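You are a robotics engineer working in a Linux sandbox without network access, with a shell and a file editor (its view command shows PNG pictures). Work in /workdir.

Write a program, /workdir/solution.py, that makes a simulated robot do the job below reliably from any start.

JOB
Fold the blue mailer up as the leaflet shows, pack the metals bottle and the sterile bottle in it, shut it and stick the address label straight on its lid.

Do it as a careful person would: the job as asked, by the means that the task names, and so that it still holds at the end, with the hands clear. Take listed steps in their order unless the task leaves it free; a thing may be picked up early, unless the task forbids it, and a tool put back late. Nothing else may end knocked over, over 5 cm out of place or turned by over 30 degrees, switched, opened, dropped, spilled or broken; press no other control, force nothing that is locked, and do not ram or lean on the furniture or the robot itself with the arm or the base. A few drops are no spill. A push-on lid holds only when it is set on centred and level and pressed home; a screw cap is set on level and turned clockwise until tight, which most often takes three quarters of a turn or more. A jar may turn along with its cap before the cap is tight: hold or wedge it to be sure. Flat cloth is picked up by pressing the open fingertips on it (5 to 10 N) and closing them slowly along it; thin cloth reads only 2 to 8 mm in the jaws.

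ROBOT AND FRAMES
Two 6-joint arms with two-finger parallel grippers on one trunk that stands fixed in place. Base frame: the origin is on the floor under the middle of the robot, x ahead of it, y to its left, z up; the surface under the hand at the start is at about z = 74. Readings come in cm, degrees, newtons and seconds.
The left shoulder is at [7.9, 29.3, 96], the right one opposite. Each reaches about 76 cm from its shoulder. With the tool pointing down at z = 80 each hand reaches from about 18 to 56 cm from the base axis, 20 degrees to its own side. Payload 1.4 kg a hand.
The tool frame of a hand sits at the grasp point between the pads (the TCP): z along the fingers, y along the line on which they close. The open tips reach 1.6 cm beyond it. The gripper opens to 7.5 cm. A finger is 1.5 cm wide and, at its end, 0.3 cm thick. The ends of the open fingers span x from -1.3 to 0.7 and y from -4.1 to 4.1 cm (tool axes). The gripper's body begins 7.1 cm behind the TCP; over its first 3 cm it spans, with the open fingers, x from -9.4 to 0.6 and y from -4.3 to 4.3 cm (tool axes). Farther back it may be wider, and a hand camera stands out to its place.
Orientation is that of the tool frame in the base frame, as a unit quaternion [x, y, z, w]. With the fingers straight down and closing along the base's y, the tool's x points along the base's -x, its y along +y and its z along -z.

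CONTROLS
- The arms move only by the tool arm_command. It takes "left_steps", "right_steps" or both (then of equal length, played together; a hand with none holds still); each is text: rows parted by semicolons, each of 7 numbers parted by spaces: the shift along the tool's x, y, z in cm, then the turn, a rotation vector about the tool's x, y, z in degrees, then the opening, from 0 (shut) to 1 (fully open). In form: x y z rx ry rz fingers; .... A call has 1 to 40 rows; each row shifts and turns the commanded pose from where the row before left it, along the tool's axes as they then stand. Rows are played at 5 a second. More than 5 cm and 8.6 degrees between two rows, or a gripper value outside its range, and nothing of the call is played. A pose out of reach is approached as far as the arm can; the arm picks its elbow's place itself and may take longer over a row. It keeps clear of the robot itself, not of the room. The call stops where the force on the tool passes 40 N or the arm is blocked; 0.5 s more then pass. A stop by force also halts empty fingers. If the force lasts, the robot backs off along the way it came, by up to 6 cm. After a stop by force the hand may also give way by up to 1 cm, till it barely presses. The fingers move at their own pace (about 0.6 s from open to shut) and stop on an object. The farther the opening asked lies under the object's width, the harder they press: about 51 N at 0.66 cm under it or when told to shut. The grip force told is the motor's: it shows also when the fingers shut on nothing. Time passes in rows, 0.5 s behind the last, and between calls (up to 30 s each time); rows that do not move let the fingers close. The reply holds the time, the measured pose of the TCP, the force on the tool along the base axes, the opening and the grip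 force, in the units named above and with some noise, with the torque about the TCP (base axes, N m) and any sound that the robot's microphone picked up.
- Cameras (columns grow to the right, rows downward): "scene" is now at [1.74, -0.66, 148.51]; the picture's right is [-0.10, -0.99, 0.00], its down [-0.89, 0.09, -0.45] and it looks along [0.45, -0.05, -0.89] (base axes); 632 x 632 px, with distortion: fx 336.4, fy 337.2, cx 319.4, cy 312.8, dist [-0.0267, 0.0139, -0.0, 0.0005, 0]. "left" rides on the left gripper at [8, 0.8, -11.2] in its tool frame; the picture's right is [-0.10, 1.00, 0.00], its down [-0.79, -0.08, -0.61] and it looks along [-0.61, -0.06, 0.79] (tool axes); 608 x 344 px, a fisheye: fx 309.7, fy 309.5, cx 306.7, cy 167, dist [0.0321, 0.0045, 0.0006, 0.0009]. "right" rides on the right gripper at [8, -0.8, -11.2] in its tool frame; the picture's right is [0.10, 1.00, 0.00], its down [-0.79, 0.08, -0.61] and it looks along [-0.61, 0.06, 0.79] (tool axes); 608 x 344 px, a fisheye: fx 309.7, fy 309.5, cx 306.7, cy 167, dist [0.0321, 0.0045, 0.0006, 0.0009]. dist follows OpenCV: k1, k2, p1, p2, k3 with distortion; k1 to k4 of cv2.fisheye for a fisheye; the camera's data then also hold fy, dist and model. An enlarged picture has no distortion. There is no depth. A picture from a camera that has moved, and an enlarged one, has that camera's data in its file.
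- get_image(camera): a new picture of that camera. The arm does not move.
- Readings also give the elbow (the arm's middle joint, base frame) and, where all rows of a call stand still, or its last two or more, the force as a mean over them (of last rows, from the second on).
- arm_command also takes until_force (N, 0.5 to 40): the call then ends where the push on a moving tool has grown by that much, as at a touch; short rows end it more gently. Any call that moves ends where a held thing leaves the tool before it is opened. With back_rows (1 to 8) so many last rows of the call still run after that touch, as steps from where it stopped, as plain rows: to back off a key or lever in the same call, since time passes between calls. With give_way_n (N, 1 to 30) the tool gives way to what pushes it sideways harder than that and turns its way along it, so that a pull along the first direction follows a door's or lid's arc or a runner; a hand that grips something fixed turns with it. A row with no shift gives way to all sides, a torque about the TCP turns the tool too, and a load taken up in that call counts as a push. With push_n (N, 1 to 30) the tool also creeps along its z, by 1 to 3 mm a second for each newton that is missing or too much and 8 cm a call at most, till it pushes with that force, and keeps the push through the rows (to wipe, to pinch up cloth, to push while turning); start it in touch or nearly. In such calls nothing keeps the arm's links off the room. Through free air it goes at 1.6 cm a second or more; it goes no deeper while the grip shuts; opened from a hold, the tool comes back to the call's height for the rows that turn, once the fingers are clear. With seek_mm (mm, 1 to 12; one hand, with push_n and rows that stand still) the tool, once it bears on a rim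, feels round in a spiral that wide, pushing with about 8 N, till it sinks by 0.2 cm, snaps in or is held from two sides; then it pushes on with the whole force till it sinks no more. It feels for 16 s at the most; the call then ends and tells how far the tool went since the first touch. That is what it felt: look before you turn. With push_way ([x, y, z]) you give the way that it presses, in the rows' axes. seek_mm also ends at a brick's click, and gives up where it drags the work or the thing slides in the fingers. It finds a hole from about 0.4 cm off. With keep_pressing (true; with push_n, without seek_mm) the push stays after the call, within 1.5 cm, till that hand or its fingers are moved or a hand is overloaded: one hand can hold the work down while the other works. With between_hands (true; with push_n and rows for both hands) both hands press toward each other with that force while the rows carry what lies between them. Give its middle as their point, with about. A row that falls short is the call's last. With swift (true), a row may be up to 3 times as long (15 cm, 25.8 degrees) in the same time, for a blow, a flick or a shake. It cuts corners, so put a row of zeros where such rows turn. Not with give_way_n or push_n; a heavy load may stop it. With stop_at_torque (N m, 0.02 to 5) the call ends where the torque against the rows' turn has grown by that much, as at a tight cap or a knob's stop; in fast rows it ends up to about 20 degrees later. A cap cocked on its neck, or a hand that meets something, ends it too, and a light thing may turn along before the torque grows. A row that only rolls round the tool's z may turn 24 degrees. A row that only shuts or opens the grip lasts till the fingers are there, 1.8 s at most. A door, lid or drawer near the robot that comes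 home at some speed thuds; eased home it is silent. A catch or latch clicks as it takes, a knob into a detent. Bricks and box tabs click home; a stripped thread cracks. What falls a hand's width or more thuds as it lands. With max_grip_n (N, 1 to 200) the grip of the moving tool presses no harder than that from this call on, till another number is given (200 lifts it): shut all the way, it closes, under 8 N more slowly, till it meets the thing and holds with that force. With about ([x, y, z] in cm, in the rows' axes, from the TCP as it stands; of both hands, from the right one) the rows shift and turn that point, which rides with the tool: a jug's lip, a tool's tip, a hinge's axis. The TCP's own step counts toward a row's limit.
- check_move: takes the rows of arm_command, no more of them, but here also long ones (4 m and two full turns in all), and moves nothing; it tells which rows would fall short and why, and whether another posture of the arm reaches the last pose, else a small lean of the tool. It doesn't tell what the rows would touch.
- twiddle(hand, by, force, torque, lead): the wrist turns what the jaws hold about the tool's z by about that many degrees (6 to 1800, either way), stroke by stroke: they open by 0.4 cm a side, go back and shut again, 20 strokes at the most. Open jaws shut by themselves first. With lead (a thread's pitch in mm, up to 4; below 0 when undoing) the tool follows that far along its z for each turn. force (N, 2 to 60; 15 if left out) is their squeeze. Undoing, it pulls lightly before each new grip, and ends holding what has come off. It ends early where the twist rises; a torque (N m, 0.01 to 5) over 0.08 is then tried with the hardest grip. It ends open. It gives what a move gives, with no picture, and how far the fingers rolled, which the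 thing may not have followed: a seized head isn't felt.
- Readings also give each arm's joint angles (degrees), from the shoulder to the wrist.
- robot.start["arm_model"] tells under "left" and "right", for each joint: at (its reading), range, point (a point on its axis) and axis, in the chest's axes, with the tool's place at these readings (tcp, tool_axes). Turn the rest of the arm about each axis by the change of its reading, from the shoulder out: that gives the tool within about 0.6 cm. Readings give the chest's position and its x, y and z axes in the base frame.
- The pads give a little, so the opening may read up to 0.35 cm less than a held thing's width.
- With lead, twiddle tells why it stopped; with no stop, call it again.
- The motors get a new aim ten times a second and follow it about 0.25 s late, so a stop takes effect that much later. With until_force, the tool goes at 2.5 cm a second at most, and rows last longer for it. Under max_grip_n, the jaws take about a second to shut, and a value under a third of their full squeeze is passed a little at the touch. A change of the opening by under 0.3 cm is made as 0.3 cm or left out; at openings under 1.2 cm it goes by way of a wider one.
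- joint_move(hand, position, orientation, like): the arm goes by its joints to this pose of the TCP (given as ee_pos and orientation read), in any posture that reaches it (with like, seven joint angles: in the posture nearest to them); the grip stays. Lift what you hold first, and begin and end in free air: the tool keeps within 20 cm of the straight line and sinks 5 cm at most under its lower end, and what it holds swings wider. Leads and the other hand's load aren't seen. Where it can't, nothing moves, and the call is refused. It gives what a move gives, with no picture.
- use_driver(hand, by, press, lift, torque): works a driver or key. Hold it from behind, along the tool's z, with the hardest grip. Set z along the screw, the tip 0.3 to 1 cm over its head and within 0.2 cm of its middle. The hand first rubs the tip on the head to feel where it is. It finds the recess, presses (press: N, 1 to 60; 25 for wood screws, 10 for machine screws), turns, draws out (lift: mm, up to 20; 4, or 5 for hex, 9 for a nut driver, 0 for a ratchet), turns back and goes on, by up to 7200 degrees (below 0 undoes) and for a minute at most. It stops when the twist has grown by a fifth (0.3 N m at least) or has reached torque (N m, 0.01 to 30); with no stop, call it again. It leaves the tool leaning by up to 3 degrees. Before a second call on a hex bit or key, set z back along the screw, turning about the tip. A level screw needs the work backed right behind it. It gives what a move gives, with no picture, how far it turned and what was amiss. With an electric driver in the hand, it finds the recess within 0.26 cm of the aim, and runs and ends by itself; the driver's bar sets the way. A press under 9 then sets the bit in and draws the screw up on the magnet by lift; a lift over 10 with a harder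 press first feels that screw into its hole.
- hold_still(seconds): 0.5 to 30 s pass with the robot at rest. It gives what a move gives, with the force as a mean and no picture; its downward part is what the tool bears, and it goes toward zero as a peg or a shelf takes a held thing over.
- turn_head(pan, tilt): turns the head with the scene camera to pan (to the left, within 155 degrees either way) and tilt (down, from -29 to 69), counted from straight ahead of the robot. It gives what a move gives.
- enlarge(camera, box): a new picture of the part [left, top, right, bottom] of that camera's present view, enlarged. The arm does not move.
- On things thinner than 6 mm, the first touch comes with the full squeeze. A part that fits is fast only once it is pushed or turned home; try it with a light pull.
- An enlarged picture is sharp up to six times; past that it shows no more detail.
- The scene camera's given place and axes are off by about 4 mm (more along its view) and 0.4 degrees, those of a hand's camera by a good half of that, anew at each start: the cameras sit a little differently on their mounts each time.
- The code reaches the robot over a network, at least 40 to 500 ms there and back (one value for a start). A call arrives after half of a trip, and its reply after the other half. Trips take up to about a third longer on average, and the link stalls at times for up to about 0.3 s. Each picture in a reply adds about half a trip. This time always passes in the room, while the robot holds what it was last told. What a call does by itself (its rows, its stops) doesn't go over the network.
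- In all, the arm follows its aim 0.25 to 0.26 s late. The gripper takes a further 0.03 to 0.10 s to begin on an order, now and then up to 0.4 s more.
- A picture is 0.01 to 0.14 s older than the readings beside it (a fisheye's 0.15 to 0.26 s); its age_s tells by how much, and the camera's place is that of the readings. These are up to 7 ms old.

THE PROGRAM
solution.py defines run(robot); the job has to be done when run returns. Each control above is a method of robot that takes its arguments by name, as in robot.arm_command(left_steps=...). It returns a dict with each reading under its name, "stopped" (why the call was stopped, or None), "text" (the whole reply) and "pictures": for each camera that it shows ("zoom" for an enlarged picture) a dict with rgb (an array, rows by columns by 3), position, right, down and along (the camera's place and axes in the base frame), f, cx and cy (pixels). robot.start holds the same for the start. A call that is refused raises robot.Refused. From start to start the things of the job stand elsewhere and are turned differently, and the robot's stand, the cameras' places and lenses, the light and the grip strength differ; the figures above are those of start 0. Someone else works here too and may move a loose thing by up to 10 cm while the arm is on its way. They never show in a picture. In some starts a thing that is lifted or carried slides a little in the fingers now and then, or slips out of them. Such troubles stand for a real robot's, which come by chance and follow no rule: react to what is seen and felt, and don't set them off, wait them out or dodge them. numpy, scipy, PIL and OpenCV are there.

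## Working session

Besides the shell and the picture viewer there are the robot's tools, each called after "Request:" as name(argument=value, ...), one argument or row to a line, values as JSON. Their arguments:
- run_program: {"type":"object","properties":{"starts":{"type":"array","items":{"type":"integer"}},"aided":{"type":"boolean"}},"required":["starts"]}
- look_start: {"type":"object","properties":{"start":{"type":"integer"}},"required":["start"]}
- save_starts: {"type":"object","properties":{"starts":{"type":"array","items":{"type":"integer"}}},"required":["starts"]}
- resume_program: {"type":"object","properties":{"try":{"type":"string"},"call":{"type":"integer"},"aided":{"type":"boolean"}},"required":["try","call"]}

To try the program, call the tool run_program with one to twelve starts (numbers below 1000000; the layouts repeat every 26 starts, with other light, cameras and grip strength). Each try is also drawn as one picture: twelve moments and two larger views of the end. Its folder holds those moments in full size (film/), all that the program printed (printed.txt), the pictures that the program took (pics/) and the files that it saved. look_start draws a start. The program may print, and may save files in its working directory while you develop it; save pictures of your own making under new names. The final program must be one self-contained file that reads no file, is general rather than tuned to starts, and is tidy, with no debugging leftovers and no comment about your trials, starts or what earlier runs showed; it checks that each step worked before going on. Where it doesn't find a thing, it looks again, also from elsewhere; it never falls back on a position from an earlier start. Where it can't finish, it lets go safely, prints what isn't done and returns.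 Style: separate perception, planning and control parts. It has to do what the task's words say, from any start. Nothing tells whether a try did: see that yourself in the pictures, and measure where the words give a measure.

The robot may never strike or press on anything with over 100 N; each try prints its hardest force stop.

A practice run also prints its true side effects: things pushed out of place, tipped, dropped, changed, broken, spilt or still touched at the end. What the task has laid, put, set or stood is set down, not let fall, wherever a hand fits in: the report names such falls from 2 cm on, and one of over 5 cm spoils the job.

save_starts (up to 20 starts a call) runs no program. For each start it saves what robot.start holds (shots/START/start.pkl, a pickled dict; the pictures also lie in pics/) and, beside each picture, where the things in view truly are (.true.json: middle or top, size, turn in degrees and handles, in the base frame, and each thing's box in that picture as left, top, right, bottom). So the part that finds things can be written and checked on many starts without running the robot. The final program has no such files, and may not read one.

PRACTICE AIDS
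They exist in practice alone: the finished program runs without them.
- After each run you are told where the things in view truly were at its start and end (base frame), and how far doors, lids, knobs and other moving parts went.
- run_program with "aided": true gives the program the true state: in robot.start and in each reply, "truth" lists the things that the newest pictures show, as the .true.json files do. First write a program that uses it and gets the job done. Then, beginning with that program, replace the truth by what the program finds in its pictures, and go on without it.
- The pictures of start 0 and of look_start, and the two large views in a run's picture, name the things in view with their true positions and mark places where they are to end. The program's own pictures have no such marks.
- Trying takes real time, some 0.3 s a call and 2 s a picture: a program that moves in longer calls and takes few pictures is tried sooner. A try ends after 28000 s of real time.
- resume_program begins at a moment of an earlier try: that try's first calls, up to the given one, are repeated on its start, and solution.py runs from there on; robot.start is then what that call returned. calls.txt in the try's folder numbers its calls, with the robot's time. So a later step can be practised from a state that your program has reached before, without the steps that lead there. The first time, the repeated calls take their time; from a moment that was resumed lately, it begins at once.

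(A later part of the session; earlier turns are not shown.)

```bash
cd /workdir && cat dj.sh; ./dj.sh 124_start6 644 668 'lid|tuck' R; ./dj.sh 124_start24 685 711 'lid|tuck' R; ./dj.sh 124_start11 649 669 'lid|tuck' L
```

```text
#!/bin/bash
# dj.sh run_startN from to [creases regex]: single calls with the aims (b.joints)
sed 's/  */ /g; s/\[ /[/g; s/\. / /g; s/\.\]/]/g; s/ \]/]/g; s/-0\b\([^.]\)/0\1/g' runs/$1/log.txt | python3 -c "
import sys,re
keep=re.compile('${4:-XXX}'); on=False
for l in sys.stdin:
    m=re.match(r' (\d+) [LR|]',l)
    if m:
        on=$2<=int(m[1])<=$3
        if on: print('\n'+re.sub('${5:-XXX}'+r'\[.*?F\[.*?\] ','',' '.join(w for w in l.split() if not re.match(r'\w+=',w) or (keep.match(w) and '?' not in w))),end='')
    elif on and l.startswith(' aim'): print(' ~'+re.match(r' aim (\[.*?\])',l)[1],end='')
print()"

644 | [-0.4 -0.7] -2 lid=32 tuck=55 ~[2.1 6.1 2.9]
645 L[4.2 0.3 21.2]5.1/0 <31 F[-1 -1 -3] | [-0.4 -0.7] -2 lid=32 tuck=55 ~[4.3 0.4 20.6]
646 L[4.3 0.5 17.6]5.1/0 <30 F[1 -1 2] | [-0.4 -0.7] -2 lid=32 tuck=55 ~[4.3 0.4 17.6]
647 L[4.1 -0.5 14.9]5.1/0 <30 F[1 4 0] | [-0.4 -0.7] -2 lid=32 tuck=55 ~[4.3 -0.7 15.1]
648 L[4.3 -1.9 13.2]5.1/1 <30 F[-1 0 2] | [-0.4 -0.7] -2 lid=38 tuck=58 ~[4.3 -2.2 12.9]
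649 L[4.3 -1.4 10.5]6.3/1 <30 F[1 -2 2] | [-0.4 -0.7] -1 lid=47 tuck=96 ~[4.3 -1.7 10.3]
650 L[4.2 -1.2 9.3]6.6/1 <30 F[-2 -8 2] | [-0.4 -0.7] -1 lid=52 tuck=107 ~[4.3 -1 9.4]
651 L[4.2 -0.6 8.6]6.6/1 <30 F[-2 -7 3] | [-0.4 -0.7] -1 lid=55 tuck=121 ~[4.3 -0.6 8.7]
652 L[4.2 0.2 8]6.2/0 <31 F[1 4 0] | [-0.4 -0.7] -1 lid=37 tuck=118 ~[4.3 -1.2 7.8]
653 L[4.3 0.1 8]6.2/0 <31 F[1 3 -1] | [-0.3 -0.8] -1 lid=37 tuck=118 ~[4.3 -1.2 7.8]
654 L[4.3 -0.2 8.1]6.2/1 <31 F[2 3 -1] | [-0.3 -0.8] -1 lid=36 tuck=114 ~[4.3 -1.2 7.8]
655 L[4.4 -1.3 7.6]5.4/2 <32 F[1 2 2] | [-0.2 -1] -1 lid=40 tuck=112 ~[4.3 -1.8 6.8]
656 L[4.4 -1.4 7.5]5.4/2 <32 F[1 3 0] | [-0.2 -1] -1 lid=41 tuck=112 ~[4.3 -1.8 6.8]
657 L[4.4 -1.4 7.4]5.4/1 <32 F[1 2 1] | [-0.2 -1] -1 lid=41 tuck=112 ~[4.3 -1.8 6.8]
658 L[4.5 -1.4 6.7]5.1/2 <33 F[0 1 2] | [-0.1 -1] -1 lid=46 tuck=119 ~[4.3 -2.1 6]
659 L[4.5 -1.4 6.6]5.1/2 <33 F[0 2 3] | [-0.1 -1] -1 lid=47 tuck=119 ~[4.3 -2.1 6]
660 L[4.6 -1.4 6.6]5.1/2 <34 F[1 1 2] | [-0.1 -1] -1 lid=47 tuck=119 ~[4.3 -2.1 6]
661 L[4.6 -0.4 7.5]5.1/3 <32 F[-1 -4 4] | [-0.1 -0.8] 0 lid=40 tuck=120 ~[4.3 -2.5 6.2]
662 L[4.6 -0.6 7.8]6.2/5 <31 F[-2 -2 6] | [-0.2 -0.9] 0 lid=34 tuck=102 ~[4.3 -3.2 6.2]
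663 L[4.5 -1.3 7.4]7.5/1 <30 F[-3 -2 9] | [-0.2 -0.9] 0 lid=40 tuck=86 ~[4.3 -4 5.8]
664 L[4.7 -0.8 7.1]7.5/1 <31 F[-2 -2 10] | [-0.1 -0.9] 0 lid=38 tuck=95 ~[4.3 -4.1 5.5]
665 L[4.8 -0.7 7.1]7.5/1 <31 F[0 0 12] | [-0.1 -0.9] 0 lid=38 tuck=96 ~[4.3 -4.1 5.4]
666 L[4.4 -0.5 9.9]7.5/0 <30 F[0 0 -3] | [-0.1 -0.9] 0 lid=29 tuck=66 ~[4.8 -0.7 10.1]
667 L[4.6 -0.7 21.1]7.5/0 <31 F[0 0 -3] | [0.6 -1.5] 0 lid=24 tuck=52 ~[4.8 -0.7 21.1]
668 L[4.6 -0.8 21.2]7.5/0 <31 F[0 1 -1] | [0.6 -1.5] 0 lid=24 tuck=52 ~[10 9 6]

685 | [0.4 -1.1] -1 lid=31 tuck=68 ~[2 6.3 3]
686 L[4.6 0.1 21.2]5.0/0 <32 F[0 0 -1] | [0.4 -1.1] -1 lid=31 tuck=68 ~[4.3 -0.2 20]
687 L[4.2 0.3 17.4]5.0/0 <31 F[1 1 2] | [0.4 -1.1] -1 lid=31 tuck=68 ~[4.3 -0.2 17]
688 L[4.4 -0.4 14.8]5.0/0 <31 F[-1 0 2] | [0.4 -1.1] -1 lid=31 tuck=68 ~[4.3 -0.9 14.4]
689 L[4.4 -0.6 14.4]5.0/0 <31 F[-2 -1 1] | [0.4 -1.1] -1 lid=31 tuck=68 ~[4.3 -0.9 14.4]
690 L[4.5 -1.5 12.6]5.0/0 <30 F[-1 -1 3] | [0.4 -1] -1 lid=39 tuck=78 ~[4.3 -1.8 12.5]
691 L[4.3 -0.9 10.7]6.3/1 <31 F[1 -1 4] | [0.2 -0.9] 0 lid=42 tuck=101 ~[4.3 -1.4 10.3]
692 L[4.3 -1 10.2]6.3/0 <30 F[0 -2 2] | [0.2 -0.9] 0 lid=45 tuck=103 ~[4.3 -1.4 10.3]
693 L[4.2 -0.5 9.6]6.6/1 <30 F[-2 -5 2] | [0.2 -0.9] 0 lid=47 tuck=112 ~[4.3 -0.8 9.4]
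694 L[4.2 0 8.6]6.6/1 <30 F[-2 -8 1] | [0.2 -0.9] 0 lid=48 tuck=124 ~[4.3 -0.3 8.7]
695 L[3.9 0.3 8]6.1/0 <30 F[1 3 0] | [0.5 -1.3] 2 lid=25 tuck=69 ~[4.3 -0.9 7.8]
696 L[4 0 7.9]6.1/0 <30 F[2 5 -1] | [0.5 -1.3] 2 lid=28 tuck=69 ~[4.3 -0.9 7.8]
697 L[4.2 -0.3 7.9]6.1/0 <30 F[2 4 -2] | [0.6 -1.4] 2 lid=29 tuck=69 ~[4.3 -0.9 7.8]
698 L[4.7 -1.1 7.8]5.3/1 <33 F[2 3 1] | [0.9 -2.7] 1 lid=29 tuck=74 ~[4.3 -1.5 6.8]
699 L[4.7 -1.1 7.7]5.3/2 <33 F[1 3 1] | [0.9 -2.7] 1 lid=30 tuck=76 ~[4.3 -1.5 6.8]
700 L[4.7 -1.1 7.6]5.3/1 <33 F[2 2 3] | [0.9 -2.7] 1 lid=30 tuck=76 ~[4.3 -1.5 6.8]
701 L[4.8 -0.8 7]5.0/2 <34 F[2 2 3] | [1 -2.4] 1 lid=36 tuck=84 ~[4.3 -1.8 6]
702 L[4.8 -0.9 7]5.0/3 <34 F[0 2 2] | [1 -2.4] 1 lid=36 tuck=84 ~[4.3 -1.8 6]
703 L[4.8 -0.9 7]5.0/3 <34 F[1 2 1] | [1 -2.4] 1 lid=36 tuck=84 ~[4.3 -1.8 6]
704 L[4.6 0.3 7.9]5.0/2 <33 F[0 -4 4] | [0.6 -1.9] 2 lid=28 tuck=83 ~[4.3 -2.2 6.2]
705 L[4.5 -0.2 8]6.1/3 <32 F[-1 -2 7] | [0.6 -1.9] 2 lid=28 tuck=77 ~[4.3 -2.9 6.2]
706 L[4.6 -0.9 7.3]7.5/0 <31 F[-3 -2 7] | [0.6 -1.8] 2 lid=34 tuck=78 ~[4.3 -3.7 5.8]
707 L[4.6 -0.7 7.5]7.5/0 <31 F[-2 -3 11] | [0.6 -1.8] 2 lid=32 tuck=78 ~[4.3 -3.8 5.5]
708 L[4.7 -0.7 7.6]7.5/0 <31 F[-1 -1 15] | [0.6 -1.8] 2 lid=33 tuck=78 ~[4.3 -3.8 5.4]
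709 L[4.3 -0.6 10.6]7.5/0 <31 F[1 -1 -2] | [0.6 -1.8] 2 lid=28 tuck=68 ~[4.7 -0.7 10.6]
710 L[4.6 -0.8 21.7]7.5/0 <32 F[-3 -4 -2] | [0.6 -1.8] 2 lid=24 tuck=64 ~[4.7 -0.7 21.6]
711 L[4.6 -0.8 21.8]7.5/0 <32 F[-2 -4 -2] | [0.6 -1.8] 2 lid=24 tuck=64 ~[10.1 9.3 6.1]

649 | [-0.1 0.1] 0 lid=32 tuck=58 ~[-2 6.5 3.1]
650 R[-4.7 0 20.2]5.0/0 <31 F[3 -2 -1] | [-0.1 0.1] 0 lid=32 tuck=58 ~[-4.3 0.2 20.1]
651 R[-4.3 0.2 17.2]5.0/0 <30 F[-1 0 1] | [-0.1 0.1] 0 lid=32 tuck=58 ~[-4.3 0.2 17.1]
652 R[-4.1 -0.4 14.4]5.0/0 <30 F[1 0 2] | [-0.1 0.1] 0 lid=32 tuck=58 ~[-4.3 -0.6 14.5]
653 R[-4.3 -1.7 12.6]5.0/0 <30 F[0 0 2] | [-0.2 0.1] 0 lid=42 tuck=62 ~[-4.3 -1.7 12.6]
654 R[-4.3 -1.1 10.3]6.3/1 <30 F[0 -2 2] | [-0.2 0.1] 0 lid=48 tuck=97 ~[-4.3 -1.2 10.3]
655 R[-4.3 -0.4 9.4]6.6/1 <30 F[3 -7 2] | [-0.2 0.1] 0 lid=51 tuck=115 ~[-4.3 -0.6 9.4]
656 R[-4.2 -0.5 8.8]6.6/2 <30 F[3 -7 2] | [-0.2 0.1] 0 lid=55 tuck=115 ~[-4.3 -0.1 8.7]
657 R[-4.1 -1.2 6.9]6.2/1 <30 F[-3 0 0] | [-0.2 0.1] 0 lid=67 tuck=115 ~[-4.3 -0.7 7.8]
658 R[-4.1 -1.1 7.1]6.3/2 <30 F[-2 -1 0] | [-0.2 0.1] 0 lid=67 tuck=115 ~[-4.3 -0.7 7.8]
659 R[-4.1 -1.1 7.4]6.3/2 <30 F[-3 -1 1] | [-0.2 0.1] 0 lid=64 tuck=115 ~[-4.3 -0.7 7.8]
660 R[-4.1 -1.7 6.6]5.5/2 <31 F[-2 0 1] | [-0.2 0.1] 0 lid=70 tuck=115 ~[-4.3 -1.4 6.8]
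661 R[-4.1 -1.9 5.9]5.2/2 <32 F[-2 -1 -1] | [-0.2 0.1] 0 lid=76 tuck=115 ~[-4.3 -1.7 6]
662 R[-4.4 -2 6]5.2/2 <31 F[3 -5 3] | [-0.2 0.1] 0 lid=76 tuck=113 ~[-4.3 -2.1 6.2]
663 R[-4.4 -2.2 6]6.2/0 <30 F[2 -3 2] | [-0.1 -0.1] 1 lid=81 tuck=97 ~[-4.3 -2.8 6.2]
664 R[-4.2 -3 5.8]7.5/0 <29 F[2 -3 6] | [-0.1 -1.3] 4 lid=84 tuck=94 ~[-4.3 -3.6 5.8]
665 R[-4.3 -2.9 5.7]7.5/0 <30 F[2 -2 6] | [-0.1 -1.3] 4 lid=89 tuck=90 ~[-4.3 -3.6 5.5]
666 R[-4.4 -2.9 5.8]7.5/0 <30 F[0 0 11] | [-0.1 -1.3] 4 lid=92 tuck=88 ~[-4.3 -3.6 5.4]
667 R[-4.2 -3 8.3]7.5/0 <30 F[1 0 -3] | [-0.1 -1.4] 4 lid=92 tuck=88 ~[-4.4 -2.9 8.8]
668 R[-4.2 -3 19.4]7.5/0 <30 F[1 0 -2] | [-0.1 -1.4] 4 lid=92 tuck=88 ~[-4.4 -2.9 19.8]
669 R[-4.2 -3 19.5]7.5/0 <30 F[0 0 -3] | [-0.1 -1.4] 4 lid=92 tuck=88 ~[-10.1 9.5 6.2]
```

```bash
cd /workdir && cat p/48_hands.py; grep -n "def shut" -B2 -A45 p/50_job.py
```

```text
class Hands:
    """The moves that the job is made of. Each begins and ends in free air, unless it takes hold of something."""

    def __init__(self, body, scene):
        self.body, self.scene, self.arms = body, scene, body.arms

    # ---- Free air ----

    def travel(self, hand, aim, carrying=None, grip=Body.FULL_GRIP):
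        """A move round whatever is in the way; carrying names a bottle that is in the hand."""
        arm, other = self.arms[hand], self.arms[OTHER[hand]]
        balls = np.vstack([card_balls(self.scene.mailer, 0.6), self.scene.bench.balls(carrying)])
        aim = within_reach(arm.chain, aim.with_gap(arm.aim.gap) if aim.gap is None else aim)
        route, _ = Surroundings(arm.chain, hand, other.chain, other.aim, balls).route(arm.aim.but(), aim, 4.5 if carrying else 2.5)
        self.body.move({hand: route}, speed=2 if carrying else 3.5, turn=5 if carrying else 7.5, grip=grip,
                       free=not carrying, holding=bool(carrying))

    def go(self, aims):
        for hand, aim in aims.items():
            if np.linalg.norm(self.arms[hand].aim.tip - aim.tip) > 3:
                self.travel(hand, aim)

    def rest(self, hands=HANDS):
        self.go({hand: rest_aim(hand, self.scene.mailer) for hand in hands})

    def park(self, out=0.0):
        self.go({hand: park_aim(hand, out) for hand in HANDS})

    def withdraw(self):
        """Stops pushing, lets go and backs off along the fingers, after a move that went wrong."""
        low = {hand: arm.actual.but(gap=arm.aim.gap) for hand, arm in self.arms.items() if arm.aim.tip[2] < TABLE + 16}
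        with contextlib.suppress(Trouble):
            self.body.move(low, rows=4)
        for hand in low:
            with contextlib.suppress(Trouble):
                loose = self.arms[hand].actual.but(gap=min(JAW, self.arms[hand].gap + 1.5))
                self.body.move({hand: loose}, rows=5)
                self.body.move({hand: loose.but(3 * Z - 4 * loose.axes[:, 2])}, speed=1)

    def let_go(self, hand, gap):
        """Eases the grip and the push together and then opens the jaws; gives the aim at which the hand is left."""
        arm = self.arms[hand]
        held, loose = arm.aim, arm.actual.but(gap=gap)
        easing = [held.toward(loose, part).with_gap(arm.gap - 0.33) for part in (0.25, 0.5, 0.7, 0.85)]
        self.body.move({hand: easing + [loose] * 4}, rows=1)
        return arm.aim

    def calibrate(self, hand):
        """Learns an arm's errors from its camera's pictures of the flat blank; gives their misfit in pixels."""
        arm, blank, sightings = self.arms[hand], self.scene.mailer, []
        for aim in sighting_aims(arm.chain, hand, blank, self.scene.bench.balls()):
            self.travel(hand, aim)
            sighting = Sighting(self.body.hand_view(hand), arm)
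            if sighting.match(blank, arm.errors):
                sightings.append(sighting)
        self.scene.check_unmoved()
        if len(sightings) < 5:
            raise Trouble('too few pictures show the blank')
        errors, misfits = fit_arm(blank, sightings)
        arm.believe(errors)
        return np.mean(misfits)

    # ---- Pressing and sliding ----

    def press(self, aims, force):
        """Stands fingertips, which are just over their aims, on the card and keeps them pressing."""
        self.body.move({hand: [aim, aim.but(push=-force * Z)] for hand, aim in aims.items()}, speed=0.5)
        for _ in range(2):
            self.body.move({hand: self.arms[hand].actual.but(gap=aim.gap, push=-force * Z) for hand, aim in aims.items()}, rows=2)

    def pin(self, aims, force, approach=PIN_APPROACH):
        """Holds the mailer down at each hand's aim; approach gives the shifts that lead there."""
        ways = {hand: shifted(self.scene.mailer, hand, aim, approach) for hand, aim in aims.items()}
        for hand, way in ways.items():
            self.travel(hand, way[0])
        self.scene.check_unmoved()
        self.body.move({hand: way[1:] for hand, way in ways.items()}, free=True)
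        self.press(aims, force)
        self.scene.mailer = self.scene.mailer.resting_on('base')

    def unpin(self, hands, approach=PIN_APPROACH):
        here = {hand: self.arms[hand].actual.but(gap=self.arms[hand].aim.gap) for hand in hands}
        self.body.move({hand: shifted(self.scene.mailer, hand, here[hand], [(0, 0, 0), *approach[::-1]]) for hand in hands})

    def slide(self, stroke, path, force):
        """Drags the mailer along a path, as far as the stroke goes, with fingertips that press on it."""
        self.pin({hand: aims[0] for hand, aims in stroke.items()}, force)
        lifts = {hand: (self.arms[hand].aim.tip - aims[0].tip) * Z for hand, aims in stroke.items()}
        self.body.move({hand: dragging([aim.but(lifts[hand]) for aim in aims], force) for hand, aims in stroke.items()}, rows=3)
        self.scene.mailer = path[min(map(len, stroke.values())) - 1].resting_on('base')
        self.unpin(stroke)

    def take_front_wall(self, hand):
        aim = on_front_wall(self.scene.mailer, hand, 4.5)
        self.travel(hand, aim.but(6 * Z))
        self.scene.check_unmoved()
        self.body.move({hand: aim}, free=True)
        self.body.move({hand: aim.with_gap(0)}, rows=5)
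        self.scene.mailer = self.scene.mailer.resting_on('base')

    def leave_front_wall(self, hand):
        here = self.arms[hand].actual
        self.body.move({hand: [here.but(gap=0), here.but(gap=4.5)]}, rows=4)
        self.body.move({hand: here.but(7 * Z, gap=4.5)})

    def tow(self, hand, path):
        """Takes the mailer along a path by its front wall."""
        self.take_front_wall(hand)
        aims = [on_front_wall(pose, hand) for pose in path]
        self.body.move({hand: [aim.but(0.4 * Z) for aim in aims] + aims[-1:]}, speed=1, turn=3)
        self.scene.mailer = path[-1].resting_on('base')
        self.leave_front_wall(hand)

    def shift(self, path):
        """Takes the folded box along a path between the two hands."""
        for hand in HANDS:
            self.travel(hand, at_side_wall(path[0], hand, 3).but(5 * Z))
        self.scene.check_unmoved()
        self.body.move({hand: at_side_wall(path[0], hand, 2) for hand in HANDS}, free=True)
        self.body.move({hand: [at_side_wall(path[0], hand)] + [at_side_wall(pose, hand, 0, 4) for pose in path] for hand in HANDS}, rows=3)
        self.scene.mailer = path[-1]
        self.body.move({hand: [at_side_wall(path[-1], hand, off) for off in (0, 3)] for hand in HANDS}, rows=4)

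    def touch_off(self, hand, aim, height=0.0):
        """How much too high the fingertips are read, as felt on a surface of that height under an aim."""
        low = aim.but(Z * (TABLE + height + standoff(aim.axes, Z) - aim.tip[2]))
        self.travel(hand, low.but(6 * Z))
        self.body.move({hand: low.but(1.2 * Z)}, free=True)
        self.body.move({hand: [low, low.but(-0.4 * Z, push=-3 * Z)]}, speed=0.4)
        excess = self.arms[hand].actual.tip[2] - low.tip[2]
        self.body.move({hand: low.but((excess + 1) * Z)}, speed=0.4)
        return excess

    # ---- Folding ----

    def prise(self, plan, top):
        """Lifts the edge of a flat flap by tilting the hand so far."""
        hand, move, press = plan.hand, self.body.move, plan.press
        snug, rest = plan.span - 0.9, 0.45 * top
        self.travel(hand, plan.aim(-1, 0.6, 8))
        self.scene.check_unmoved()
        move({hand: plan.aim(-1, 0.6, 1)}, free=True)
        move({hand: [plan.aim(-1, 0.6), plan.aim(-1, 0.6, 0, 8, None, 0.4)]}, speed=0.3)
        pinching = ([plan.aim(-1, 0, 0, 8, snug, 0.4)] * 3
                    + [plan.aim(-1, 0, 0, force, snug, 3 / force) for force in np.linspace(8, press, 4)])
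        tilting = ([plan.aim(-1, -0.3, 0, press, plan.shut, 3 / press)] * 2
                   + [plan.aim(tilt, -0.3, 0, press, plan.shut, max(0, 0.1 - tilt / 20)) for tilt in range(1, top + 1, 3)])
        easing = ([plan.aim(tilt, -0.3, 0, press, plan.shut, 0) for tilt in np.arange(top - 2, rest, -3)]
                  + [plan.aim(rest, -0.3, 0, press / 2, plan.shut, 0)])
        move({hand: pinching}, rows=1, grip=plan.grip)
        with contextlib.suppress(Stopped):
            move({hand: tilting}, rows=1, grip=plan.grip)
        move({hand: easing}, rows=1, grip=plan.grip)
        wide = min(JAW, self.arms[hand].gap + 1.4)
        move({hand: plan.aim(rest, -0.3, 0, 0, wide)}, rows=4)
        move({hand: [plan.aim(rest, -0.3, 2, 0, wide), plan.aim(10, 0, 8, 0, wide)]})

    def push_round(self, fold, hand, excess=0.0):
        """Pushes a panel round its crease; the mailer has to be held."""
        mailer = self.scene.mailer
        before, forth, back, after = fold.in_reach(self.arms[hand].chain, mailer, hand).aims(mailer, hand)
        self.travel(hand, before[0])
        self.body.move({hand: [aim.but(excess * Z) for aim in before[1:]]}, free=True)
        relaxed = self.body.follow(hand, [aim.but(excess * Z, push=aim.push) for aim in forth], fold.lead, fold.braced, speed=fold.speed)
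        self.body.move({hand: back + after} | relaxed, speed=1.3)

    def raise_side(self, wall):
        """Rolls a side wall over its ears, and keeps it between the jaws."""
        hand, other, move, mailer = wall.hand, OTHER[wall.hand], self.body.move, wall.mailer
        arm, wedge, roll, holding = self.arms[hand], wall.wedge(), wall.roll(), on_front_wall(mailer, other).but(push=-10 * Z)
        self.take_front_wall(other)
        if mailer.angles[hand + ' outer'] < 30:
            self.travel(hand, wedge[0].but(5 * Z))
            move({hand: wedge[0]}, free=True)
            move({other: on_front_wall(mailer, other, 0, wall.TILT).but(0.3 * Z)}, turn=2)
            move({hand: wedge[1]}, speed=1.2)
            move({other: holding}, turn=2)
            self.body.follow(hand, wedge[2:], lead=2, speed=1)
        else:
            self.travel(hand, shifted(mailer, hand, roll[0], [(3, 0, 2)])[0])
            move({hand: roll[0], other: holding})
        for aim in roll[1:-1]:
            move({hand: aim}, speed=0.65, grip=25, trimmed=aim is not roll[1])
            arm.take_up_lag(0.6)
        if arm.actual.tip[2] > arm.aim.tip[2] + 1.5:
            raise Trouble('the side wall does not go round')
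        self.leave_front_wall(other)
        self.rest([other])
        move({hand: roll[-1]}, speed=0.65, grip=25, trimmed=True)
        move({hand: roll[-1].with_gap(0)}, rows=5, trimmed=True)
        if not 0.3 < arm.gap < 2:
            raise Trouble('the side wall does not fold double')
        if arm.gap > 1:
            move({hand: wall.rocked(10, 30)}, rows=6)

    def lock_side(self, wall, clicked):
        """Leans the jaws in, farther and farther, till the tabs of the wall between them have clicked."""
        hand, move = wall.hand, self.body.move
        for fresh_grips in (2, 1, 0):
            move({hand: wall.rocked(0)}, rows=5)
            for lean in (-12, -17, -22, -27, -32):
                if not clicked():
                    move({hand: wall.rocked(lean, -150)}, rows=6)
            loose = self.let_go(hand, 3.4)
            if clicked() or not fresh_grips:
                break
            move({hand: [wall.rocked(0).but(gap=gap) for gap in (2.2, 0)]}, rows=6, grip=25)
        move({hand: loose.but(-8 * loose.axes[:, 2])})

    def hold_lid(self, hand):
        """Takes the standing lid between the jaws, reaching over a wing that is still flat."""
        mailer = self.scene.mailer
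        self.travel(hand, beside_lid(mailer, hand))
        self.scene.check_unmoved()
        self.body.move({hand: [astride_lid(mailer, hand, out, 3, 6) for out in (0.5, -2.2)]}, free=True)
        self.body.move({hand: astride_lid(mailer, hand, -2.2, 0, 0)}, rows=6)

    def let_go_of_lid(self, hand):
        self.body.move({hand: astride_lid(self.scene.mailer, hand, -2.2, 3, 6)}, rows=5)
        self.body.move({hand: beside_lid(self.scene.mailer, hand)})

    def pinch_wing(self, hand):
        """Takes a wing round its crease and holds it to the lid; the mailer has to be held till then."""
        mailer = self.scene.mailer
        aims = wing_wrap(mailer, hand)
        self.travel(hand, shifted(mailer, hand, aims[0], [(3, 0.5, 4)])[0])
        self.body.move({hand: aims[0]}, free=True)
        relaxed = self.body.follow(hand, aims, lead=4, braced=True, speed=1.2)
        self.body.move({hand: astride_lid(mailer, hand, -2.2, 0.2, 0)} | relaxed, rows=7)

    def let_go_of_wing(self, hand):
        aims = [aim.but(push=aim.push / 2) for aim in wing_wrap(self.scene.mailer, hand, 1.6)[:-7:-1]]
        self.body.move({hand: aims[0]}, rows=6)
        self.body.move({hand: aims + shifted(self.scene.mailer, hand, aims[-1], [(2, 0, 0)])}, speed=0.4)
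        self.body.move({hand: shifted(self.scene.mailer, hand, aims[-1], [(6, 0, 4)])}, speed=1.2)

    def look_from_side(self):
        """Brings the angles of the lid and the tuck flap up to date with a hand's camera."""
        mailer = self.scene.mailer
        hand = max(HANDS, key=lambda each: room(self.arms[each].chain, side_view(mailer, each)))
        self.travel(hand, side_view(mailer, hand))
        self.scene.mailer = fit_lid(self.body.hand_view(hand), mailer)

    def bend_lid(self, hand):
        (far, near), forth, back = Shutting(self.scene.mailer, hand).bending()
        self.travel(hand, far)
        self.scene.check_unmoved()
        self.body.move({hand: near}, free=True)
        self.body.follow(hand, forth, speed=0.8)
        self.body.move({hand: back}, speed=1)

    def shut(self, hand):
        """Shuts the lid; the tuck flap's spring pushes the mailer back against the other hand."""
        other, mailer, move = OTHER[hand], self.scene.mailer, self.body.move
        stop = backstop(mailer, other)
        self.pin({other: stop}, 16, BACKSTOP_APPROACH)
        play = (self.arms[other].actual.tip - stop.tip) @ mailer.axes[:, 1]
        plan = Shutting(mailer.moved(*mailer.world(play * Y)[:2], mailer.yaw), hand)
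        far, near = plan.approach()
        self.travel(hand, far)
        move({hand: near}, free=True)
        for aims in plan.leading():
            self.body.reach(hand, aims, speed=0.8)
        for aim in plan.pressing():
            move({hand: aim}, speed=0.5)
        loose = self.arms[hand].actual.but(gap=JAW)
        move({hand: [loose, loose.but(3 * Z)]}, speed=0.5)
        move({hand: loose.but(14 * Z)})
        self.unpin([other], BACKSTOP_APPROACH)

    # ---- Bottles ----

    BOTTLE_GRIP = 18

    def carry(self, name, plan):
        """Takes a bottle where the hand's camera sees it and sets it down at the plan's goal; back, if the mailer has moved."""
        hand, bottles = plan.hand, self.scene.bench.bottles
        move = functools.partial(self.body.move, grip=self.BOTTLE_GRIP, holding=True)
        self.travel(hand, plan.taking(bottles[name])[0])
        seen = fit_bottle(self.body.hand_view(hand), name, bottles[name], 3, 20)
        if not seen:
            raise Trouble(f'the {name} is no longer where it was')
        _, over, down = plan.taking(seen)
        move({hand: [over, down]}, speed=1)
        move({hand: down.with_gap(0)}, rows=7)
        if not BOTTLE - 0.6 < self.arms[hand].gap < BOTTLE + 0.5:
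            raise Trouble(f'the {name} was not gripped')
        back = [down.but(height * Z, gap=0) for height in (4.3, 0.8, 0)]
        setting, bottles[name] = plan.setting(), plan.goal
        move({hand: back[0]}, speed=1)
        self.travel(hand, setting[0], name, self.BOTTLE_GRIP)
        if self.scene.has_moved():
            setting, bottles[name] = back, seen
            self.travel(hand, setting[0], name, self.BOTTLE_GRIP)
        move({hand: setting[1:-1]}, speed=1.2)
        move({hand: setting[-1].but(push=-2 * Z)}, speed=0.4)
        loose = self.arms[hand].actual.but(0.1 * Z, gap=BOTTLE + 1.2)
        self.body.move({hand: loose}, rows=4)
        self.body.move({hand: [loose.but(-5 * loose.axes[:, 2]), loose.but(Z - 11 * loose.axes[:, 2])]}, speed=1.2)

    # ---- Label ----

    def take_label(self, grip):
        hand, move, bench = grip.hand, self.body.move, self.scene.bench
        self.travel(hand, grip.taking(bench.feeder)[0].but(4 * Z))
        seen = fit_label(self.body.hand_view(hand), bench.feeder, FEEDER_TOP, turn=10)
        if not seen:
            raise Trouble('the label is no longer where it was')
        before, under, closing, held = grip.taking(seen)
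        move({hand: before}, free=True)
        move({hand: under}, speed=0.6)
        move({hand: [closing, held]}, rows=5)
        move({hand: grip.peeling(seen)}, speed=0.5)

    def line_up_label(self, grip):
        """Holds the label over its place; gives that place as the hand has to aim at it."""
        place = aimed = label_place(self.scene.mailer)
        expected, height, slope = grip.hovering(place)
        for _ in range(2):
            self.body.move({grip.hand: grip.laying(aimed)[0]}, speed=0.6)
            seen = self.scene.label_near(expected, height, slope)
            if seen:
                aside = seen.local(expected.origin)[0]
                aimed = Frame(*aimed.world(aside * X)[:2], aimed.yaw + wrap(expected.yaw - seen.yaw))
        return aimed

    def lay_label(self, grip):
        """Lays the held label on the lid; the other hand holds it there while the fingers come off its glue."""
        hand, other, move, mailer = grip.hand, OTHER[grip.hand], self.body.move, self.scene.mailer
        self.go({hand: grip.laying(label_place(mailer))[0]})
        place = self.line_up_label(grip)
        laying = grip.laying(place)
        move({hand: laying[:2]}, speed=0.6)
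        move({hand: laying[2:]}, speed=0.4)
        self.pin({other: on_label(mailer, other, 1.6)}, 14, LABEL_APPROACH)
        loose, clear, lifted = grip.leaving(place)
        move({hand: loose}, rows=6)
        move({hand: clear}, speed=0.3)
        move({hand: lifted})

    def rub_label(self, hand):
        """Presses the label on, place by place, with a hand that already stands on it."""
        for v in (3.2, 0, -1.6, -3.2):
            here, aim = self.arms[hand].aim, on_label(self.scene.mailer, hand, v)
            self.body.move({hand: [here.but(), here.but(1.8 * Z), aim.but(1.8 * Z), aim] + [aim.but(push=-8 * Z)] * 2}, speed=0.6)
        self.unpin([hand], LABEL_APPROACH)
352-            self.set_aside(name, self.mailer.cloud(), packing)
353-
354:    def shut(self):
355-        shut, hand = {'lid': 90, 'tuck': 90} | both(['wing'], 92), self.make_room_to_finish
356-
357-        def look(*guesses):
358-            self.look({'lid': (-18, 90)}, [{}, *guesses])
359-            self.hands.look_from_side()
360-
361-        def lid(angle):
362-            return lambda: self.angles['lid'] >= angle
363-
364-        self.hands.look_from_side()
365-        self.insist('the lid does not bend', lambda: self.hands.bend_lid(hand()), lambda: look({'lid': 32}), lid(24), lid(12), tries=3)
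366-        self.insist('the lid does not stay shut', lambda: self.hands.shut(hand()), lambda: look(shut, {'lid': 48}), lid(83))
367-        self.expect(shut)
368-
369-    def stick_label(self):
370-        self.find('label')
371-        laying, taken = self.laying_grip(), []
372-        hand = laying.hand
373-
374-        def take():
375-            self.make_room(lambda mailer, _: laying_needs(mailer, laying), [hand])
376-            self.hands.take_label(label_grip(self.chains[hand], hand, self.bench.feeder))
377-            self.hands.travel(hand, laying.laying(label_place(self.mailer))[0])
378-            if not self.scene.label_near(self.bench.feeder, FEEDER_TOP):
379-                taken.append(hand)
380-
381-        self.insist('the label does not come off its feeder', take, lambda: taken or (self.find('label'), self.look()), lambda: taken)
382-        if self.scene.has_moved():
383-            self.look()
384-        self.hands.lay_label(laying)
385-        self.hands.rest([hand])
386-        self.hands.rub_label(OTHER[hand])
387-        self.look()
388-        label = self.scene.label_near(label_place(self.mailer), LID_TOP)
389-        if not label or abs(wrap(label.yaw - self.mailer.yaw)) > 8:
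390-            raise Trouble('the label is not seen straight on the lid')
391-
392-
393-def run(robot):
394-    Job(Body(robot)).run()
```

```bash
cd /workdir && cat p/40_control.py; grep -n "^def by_finger" -A14 p/30_planning.py; grep -n "^def attitude" -A12 p/*.py; grep -n "^def crease_torque" -A10 p/*.py; grep -n "^def backstop" -A10 p/30_planning.py; grep -n "^def standoff" -A10 p/*.py
```

```text
# ======================================================================================================
# Control
# ======================================================================================================

class Stopped(Trouble):
    """The robot stopped a move; the hands that moved no longer press."""


class Arm:
    """One arm: where it truly is, where it is aimed, and the commands that take it there.

    The joints are soft and stick, so each is commanded beyond its goal by its dead band, in the way that it
    moves, and further by the angle that makes the wanted push. The dead band grows with the joint's load.
    """

    BAND_PER_LOAD = np.array([.12, .12, .12, .5, .8, .8])
    TRIM_LIMIT = np.array([1.2, 1.5, 1.5, 5, 5, 3])

    def __init__(self, start, hand):
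        self.hand, self.chain, self.errors = hand, Chain(start, hand), Errors()
        self.bands = {1: np.array([.45, .1, .12, .5, .65, .75]), -1: -np.array([.45, .48, .4, .7, .88, .82])}
        self.lessons = {1: np.ones(6), -1: np.ones(6)}
        self.sense, self.travel, self.band, self.trim, self.torque = np.zeros((5, 6))
        self.read(start)
        self.command, self.goal, self.sent = self.q.copy(), self.q.copy(), self.reading
        self.aim = self.actual.but(gap=min(JAW, self.gap))

    def read(self, reply):
        def value(name):
            return reply[f'{self.hand}_{name}']

        self.reading = np.array(value('ee_pos')), Rotation.from_quat(value('orientation')).as_matrix()
        self.q = self.chain.solve(*self.reading, np.array(value('joint angles'))[Chain.USED])[0]
        self.gap, self.grip, self.force = value('opening'), value('finger_force'), np.array(value('wrist_force'))

    def slack(self, q, sense):
        return self.errors.slack(self.chain.load(q) - self.torque, sense)

    @property
    def actual(self):
        p, r = self.chain.pose(self.q + self.slack(self.q, self.sense))
        return Aim(p + TIP * r[:, 2] + self.errors.base, r, self.gap)

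    def believe(self, errors):
        self.errors = errors
        self.aim = self.actual.but(gap=self.aim.gap)
        self.goal = self.q.copy()

    def commands(self, way):
        """The pose to command for each aim of a way."""
        poses, turned_at = [], self.goal if self.trim.any() else self.q
        self.travel = np.zeros(6)
        for aim in way:
            _, axes, jac = self.chain.jacobian(self.goal)
            self.torque = jac.T @ np.r_[aim.push, aim.twist + np.cross(TIP * axes[:, 2], aim.push)] / 100
            slack = self.slack(self.goal, self.sense / 2)
            self.goal = self.chain.solve(aim.tcp - self.errors.base, aim.axes, self.goal + slack)[0] - slack
            step = self.goal - turned_at
            moves = np.abs(step) > 0.06
            sense = np.where(moves, np.sign(step), self.sense)
            self.travel = self.travel * (sense == self.sense) + np.abs(step) * moves
            self.sense, turned_at = sense, np.where(moves, self.goal, turned_at)
            self.band = (self.bands[1] * (sense > 0) + self.bands[-1] * (sense < 0)
                         + sense * self.BAND_PER_LOAD * np.abs(self.chain.load(self.goal) - self.torque))
            lead = self.band - self.errors.backlash * sense / 2 + self.trim + np.degrees(self.torque / Chain.STIFFNESS)
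            command = self.goal + lead / max(1, np.linalg.norm(jac[:3] @ np.radians(lead)) / Chain.MOST_LEAD)
            self.command = np.clip(command, self.chain.limits[:, 0] + 0.3, self.chain.limits[:, 1] - 0.3)
            poses.append((*self.chain.pose(self.command), aim.gap))
        self.aim = way[-1]
        return poses

    def learn_bands(self, q_before):
        """After a move through free air, the lag of each joint that moved is its dead band."""
        moved = (self.travel > 0.8) & (np.abs(self.q - q_before) > 0.5)
        for sense, band in self.bands.items():
            taught = moved & (self.sense == sense)
            self.lessons[sense] = np.minimum(self.lessons[sense] + taught, 8)
            band += np.clip(self.command - self.q - self.band, -0.6, 0.6) * taught / self.lessons[sense]

    def take_up_lag(self, gain=0.8):
        """Adds what the joints lag behind their goal to the commands that follow."""
        lag = self.goal - self.errors.backlash * self.sense / 2 - self.q
        self.trim = np.clip(self.trim + gain * lag, -self.TRIM_LIMIT, self.TRIM_LIMIT)

    def lost_track(self):
        return np.abs(self.command - self.q - self.band).max() > 3.0

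    def way(self, aims, speed, turn, rows):
        """One aim a row from the present aim through the given ones, easing out at the end."""
        way, last = [self.aim], self.aim
        for aim in aims:
            aim = within_reach(self.chain, aim.with_gap(last.gap) if aim.gap is None else aim)
            count = rows or int(np.ceil(max(np.linalg.norm(aim.tcp - last.tcp) / speed,
                                            np.linalg.norm(rotvec_of(last.axes.T @ aim.axes)) / turn,
                                            np.linalg.norm(aim.push - last.push) / 4, 1) - 1e-6))
            way += [last.toward(aim, (i + 1) / count) for i in range(count)]
            last = aim
        before = Aim(way[-2].tip, way[-2].axes, last.gap, last.push, last.twist)
        size = max(np.linalg.norm(last.tcp - before.tcp) / 0.35, np.linalg.norm(rotvec_of(before.axes.T @ last.axes)))
        parts = (.5, .8, .93) if size > 3 else (.6, .88) if size > 1.5 else ()
        return way[1:-1] + [before.toward(last, part) for part in parts] + [last]


class Body:
    """The robot's two arms and cameras."""

    FULL_GRIP = 200

    def __init__(self, robot):
        self.robot = robot
        self.arms = {hand: Arm(robot.start, hand) for hand in HANDS}
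        self.reply = robot.start
        self.head_error = np.zeros(6)
        self.head_picture = None
        self.clicks = 0

    def call(self, control, **arguments):
        self.reply = getattr(self.robot, control)(**arguments)
        self.clicks += sum(line.count('click') for line in self.reply['text'].splitlines() if line.startswith('heard'))
        if 'left_ee_pos' in self.reply:
            for arm in self.arms.values():
                arm.read(self.reply)
        return self.reply

    def turn_head(self, pan, tilt):
        self.call('turn_head', pan=pan, tilt=tilt)
        return self.overview()

    def overview(self):
        self.head_picture = self.call('get_image', camera='scene')['pictures']['scene']
        return View(self.head_picture, self.head_error)

    def zoom(self, centre, half):
        """An enlarged picture of the head camera that shows so many cm to each side of a point."""
        whole = View(self.head_picture, self.head_error)
        size = np.array(whole.rgb.shape[1::-1])
        side = min(size.min(), int(2 * half * whole.focal[0] / ((centre - whole.pose[0]) @ whole.pose[1][:, 2])))
        corner = np.clip(whole.project(centre) - side / 2, 0, size - side).astype(int)
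        reply = self.call('enlarge', camera='scene', box=[*corner.tolist(), *(corner + side).tolist()])
        return View(reply['pictures']['zoom'], self.head_error)

    def hand_view(self, hand):
        """A picture of a hand's camera, placed where the arm's errors say that it truly is."""
        self.call('hold_still', seconds=0.5)
        view, arm = View(self.call('get_image', camera=hand)['pictures'][hand]), self.arms[hand]
        view.pose = Sighting(view, arm).camera(arm.errors)
        return view

    def move(self, aims, speed=2.0, turn=5.0, rows=None, grip=FULL_GRIP, free=False, trimmed=False, holding=False):
        """Takes each hand through its aims; speed and turn are per row."""
        before = {hand: self.arms[hand].q.copy() for hand in aims}
        for hand in aims:
            self.arms[hand].trim *= trimmed
        poses = {hand: self.arms[hand].commands(self.arms[hand].way(way if isinstance(way, list) else [way],
                                                                    speed, turn, rows))
                 for hand, way in aims.items()}
        self._play(poses, grip, holding)
        if free:
            for hand in aims:
                arm = self.arms[hand]
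                if arm.lost_track():
                    self.reset(hand)
                else:
                    arm.learn_bands(before[hand])

    def reach(self, hand, aims, **options):
        """Takes a hand through aims against a load, and presses on while it lags behind the last."""
        arm = self.arms[hand]
        for way in (aims, aims[-1:] * 2, aims[-1:] * 2):
            self.move({hand: way}, trimmed=True, **options)
            arm.take_up_lag(0.6)
            if np.linalg.norm(arm.actual.tip - arm.aim.tip) < 0.6:
                break

    def follow(self, hand, aims, lead=2, braced=False, **options):
        """Takes a hand along aims against a load, never aiming far ahead of where it has got to.

        If braced, the other hand, which holds the work, pushes back; gives the aim that relaxes it.
        """
        arm, reached, aimed = self.arms[hand], 0, -1
        holding = {OTHER[hand]: self.arms[OTHER[hand]].aim} if braced else {}
        tips = np.array([aim.tip for aim in aims])
        for _ in range(len(aims) // lead + 6):
            aimed, first = min(max(aimed, reached + lead), len(aims) - 1), max(aimed, reached - 1) + 1
            way = aims[min(first, aimed):aimed + 1]
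            self.move({hand: way} | {other: [held.against(aim) for aim in way] for other, held in holding.items()},
                      trimmed=True, **options)
            reached = int(np.linalg.norm(tips - arm.actual.tip, axis=1).argmin())
            if reached == len(aims) - 1:
                break
            if reached > aimed + 2:
                arm.trim *= 0
            else:
                arm.take_up_lag()
        return holding

    def reset(self, hand):
        """Commands the arm's present pose outright, so that the robot's aim is known again."""
        arm = self.arms[hand]
        pose = arm.reading
        try:
            self.call('joint_move', hand=hand, position=pose[0].tolist(),
                      orientation=Rotation.from_matrix(pose[1]).as_quat().tolist())
        except self.robot.Refused:
            pose = arm.chain.pose(arm.q + arm.band)
        arm.sent, arm.command = pose, arm.chain.solve(*pose, arm.q)[0]
        arm.believe(arm.errors)

    def _in_step(self, poses):
        """The hands' poses as lists of equal length, with steps that are too long divided."""
        rows, last = {hand: [] for hand in poses}, {hand: self.arms[hand].sent for hand in poses}
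        for i in range(max(map(len, poses.values()))):
            goal = {hand: way[min(i, len(way) - 1)] for hand, way in poses.items()}
            turn = {hand: rotvec_of(last[hand][1].T @ goal[hand][1]) for hand in poses}
            count = 1 + int(max(max(np.linalg.norm(goal[hand][0] - last[hand][0]) / 4.8,
                                    np.linalg.norm(turn[hand]) / 8.3) for hand in poses))
            for hand in poses:
                (p, r), (end, _, gap) = last[hand][:2], goal[hand]
                rows[hand] += [(p + (end - p) * k / count, r @ turn_of(turn[hand] * k / count), gap)
                               for k in range(1, count + 1)]
            last = goal
        return rows

    def _play(self, poses, grip, holding):
        """Plays the poses. The robot also stops where mere card slips out of the jaws; from there the move goes on."""
        while any(poses.values()):
            rows, steps = self._in_step(poses), {}
            for hand, way in rows.items():
                arm, text = self.arms[hand], []
                for p, r, gap in way[:40]:
                    at, axes = arm.sent
                    numbers = [*axes.T @ (p - at), *rotvec_of(axes.T @ r), np.clip(gap / JAW, 0, 1)]
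                    text.append(' '.join(f'{number:.4f}' for number in numbers))
                    arm.sent = p, r
                steps[hand + '_steps'] = ';'.join(text)
            stopped, played = self.call('arm_command', max_grip_n=grip, **steps)['stopped'], 40
            if stopped and (holding or 'left the tool' not in stopped):
                self._take_stop(rows)
                raise Stopped(stopped)
            if stopped:
                played = min(int(stopped.split()[3]), len(way) - 1)
                rows |= {hand: [(*arm.sent, arm.aim.gap)] * len(way) for hand, arm in self.arms.items() if hand not in rows}
                for arm in self.arms.values():
                    arm.sent = arm.reading
            poses = {hand: way[played:] for hand, way in rows.items()}

    def _take_stop(self, moved):
        """After a stop both arms are aimed where they are; a hand that held the work down presses again."""
        pushes = {hand: arm.aim.push for hand, arm in self.arms.items() if hand not in moved}
        for arm in self.arms.values():
            arm.sent, arm.command = arm.reading, arm.q.copy()
            arm.believe(arm.errors)
        for hand, push in pushes.items():
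            if push.any():
                self.move({hand: self.arms[hand].aim.but(push=push)})
17:def by_finger(frame, place, axes, gap, toward, push=(0, 0, 0)):
18-    """An aim that puts one of the two fingertips, the one that lies farther along toward, at a place."""
19-    spread = axes[:, 1] * np.sign(axes[:, 1] @ toward)
20-    return frame.aim(place - spread * gap / 2, axes, gap, push)
21-
22-
23-def shifted(frame, hand, aim, shifts):
24-    """The aim at some shifts (u, v, w), with u counted toward the hand's own side."""
25-    return [aim.but(frame.way(SIDE[hand] * u, v, w)) for u, v, w in shifts]
26-
27-
28-def rest_aim(hand, mailer):
29-    """A place beside and above the mailer where a hand waits."""
30-    return Frame(39, mailer.origin[1], FACING).aim((SIDE[hand] * 26, -6, 17), attitude(hand, 20, 10, 30))
31-
p/10_geometry.py:72:def attitude(hand, inward=0.0, forward=0.0, roll=0.0):
p/10_geometry.py-73-    """Tool axes in (u, v, w), mirrored for the two hands.
p/10_geometry.py-74-
p/10_geometry.py-75-    With all angles zero the fingers point down, the jaws close along u and the camera faces the robot. Roll
p/10_geometry.py-76-    turns the camera to the hand's outer side; then the fingers swing toward the middle and toward the lid.
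p/10_geometry.py-77-    """
p/10_geometry.py-78-    side = SIDE[hand]
p/10_geometry.py-79-    down = np.column_stack([-Y, -X, -Z])
p/10_geometry.py-80-    return rot(X, forward) @ rot(Y, side * inward) @ rot(Z, side * roll) @ down
p/10_geometry.py-81-
p/10_geometry.py-82-
p/10_geometry.py-83-def _mirrored(half):
p/10_geometry.py-84-    return half + [(-u, v) for u, v in half[::-1]]
p/30_planning.py:379:def crease_torque(name, angle, rest):
p/30_planning.py-380-    """N cm that bend a crease on from its rest: it springs as far as it was bent before, and then it yields."""
p/30_planning.py-381-    _, crease, away, outline = PANELS[name]
p/30_planning.py-382-    points = np.array(outline)
p/30_planning.py-383-    length = np.ptp(points[np.abs((points - crease) @ away) < 0.05] @ (away[1], away[0]))
p/30_planning.py-384-    return 0.013 * length * (18 + 0.35 * angle) * np.clip((angle - rest) / max(12, 0.82 * rest + 6.7), 0, 1)
p/30_planning.py-385-
p/30_planning.py-386-
p/30_planning.py-387-@dataclasses.dataclass
p/30_planning.py-388-class Fold:
p/30_planning.py-389-    """How shut fingers push a panel round its crease while the other hand, at its pin, holds the mailer down.
571:def backstop(mailer, hand):
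572-    """Open jaws flat against the back wall, with the lower fingertip standing on the table."""
573-    return by_finger(mailer, (SIDE[hand] * 3.5, 6.0, 0.25), attitude(hand, 60), 5, -Z)
574-
575-
576-class Shutting:
577-    """One finger leads the tuck flap in behind the front wall; the other follows on the lid and presses it home."""
578-
579-    ALONG = 4.3
580-    LEAN = 30
581-
p/30_planning.py:7:def standoff(axes, normal):
p/30_planning.py-8-    """How far the middle of shut fingertips is from a plane that their corner touches."""
p/30_planning.py-9-    return 0.6 * abs(axes[:, 0] @ normal) + 0.22 * abs(axes[:, 1] @ normal)
p/30_planning.py-10-
p/30_planning.py-11-
p/30_planning.py-12-def across(hand, inward, forward=28.0):
p/30_planning.py-13-    """Tool axes with the jaws' faces parallel to the side creases, leaning back from the lid."""
p/30_planning.py-14-    return rot(Y, SIDE[hand] * inward) @ attitude(hand, 0, forward)
p/30_planning.py-15-
p/30_planning.py-16-
p/30_planning.py-17-def by_finger(frame, place, axes, gap, toward, push=(0, 0, 0)):
```

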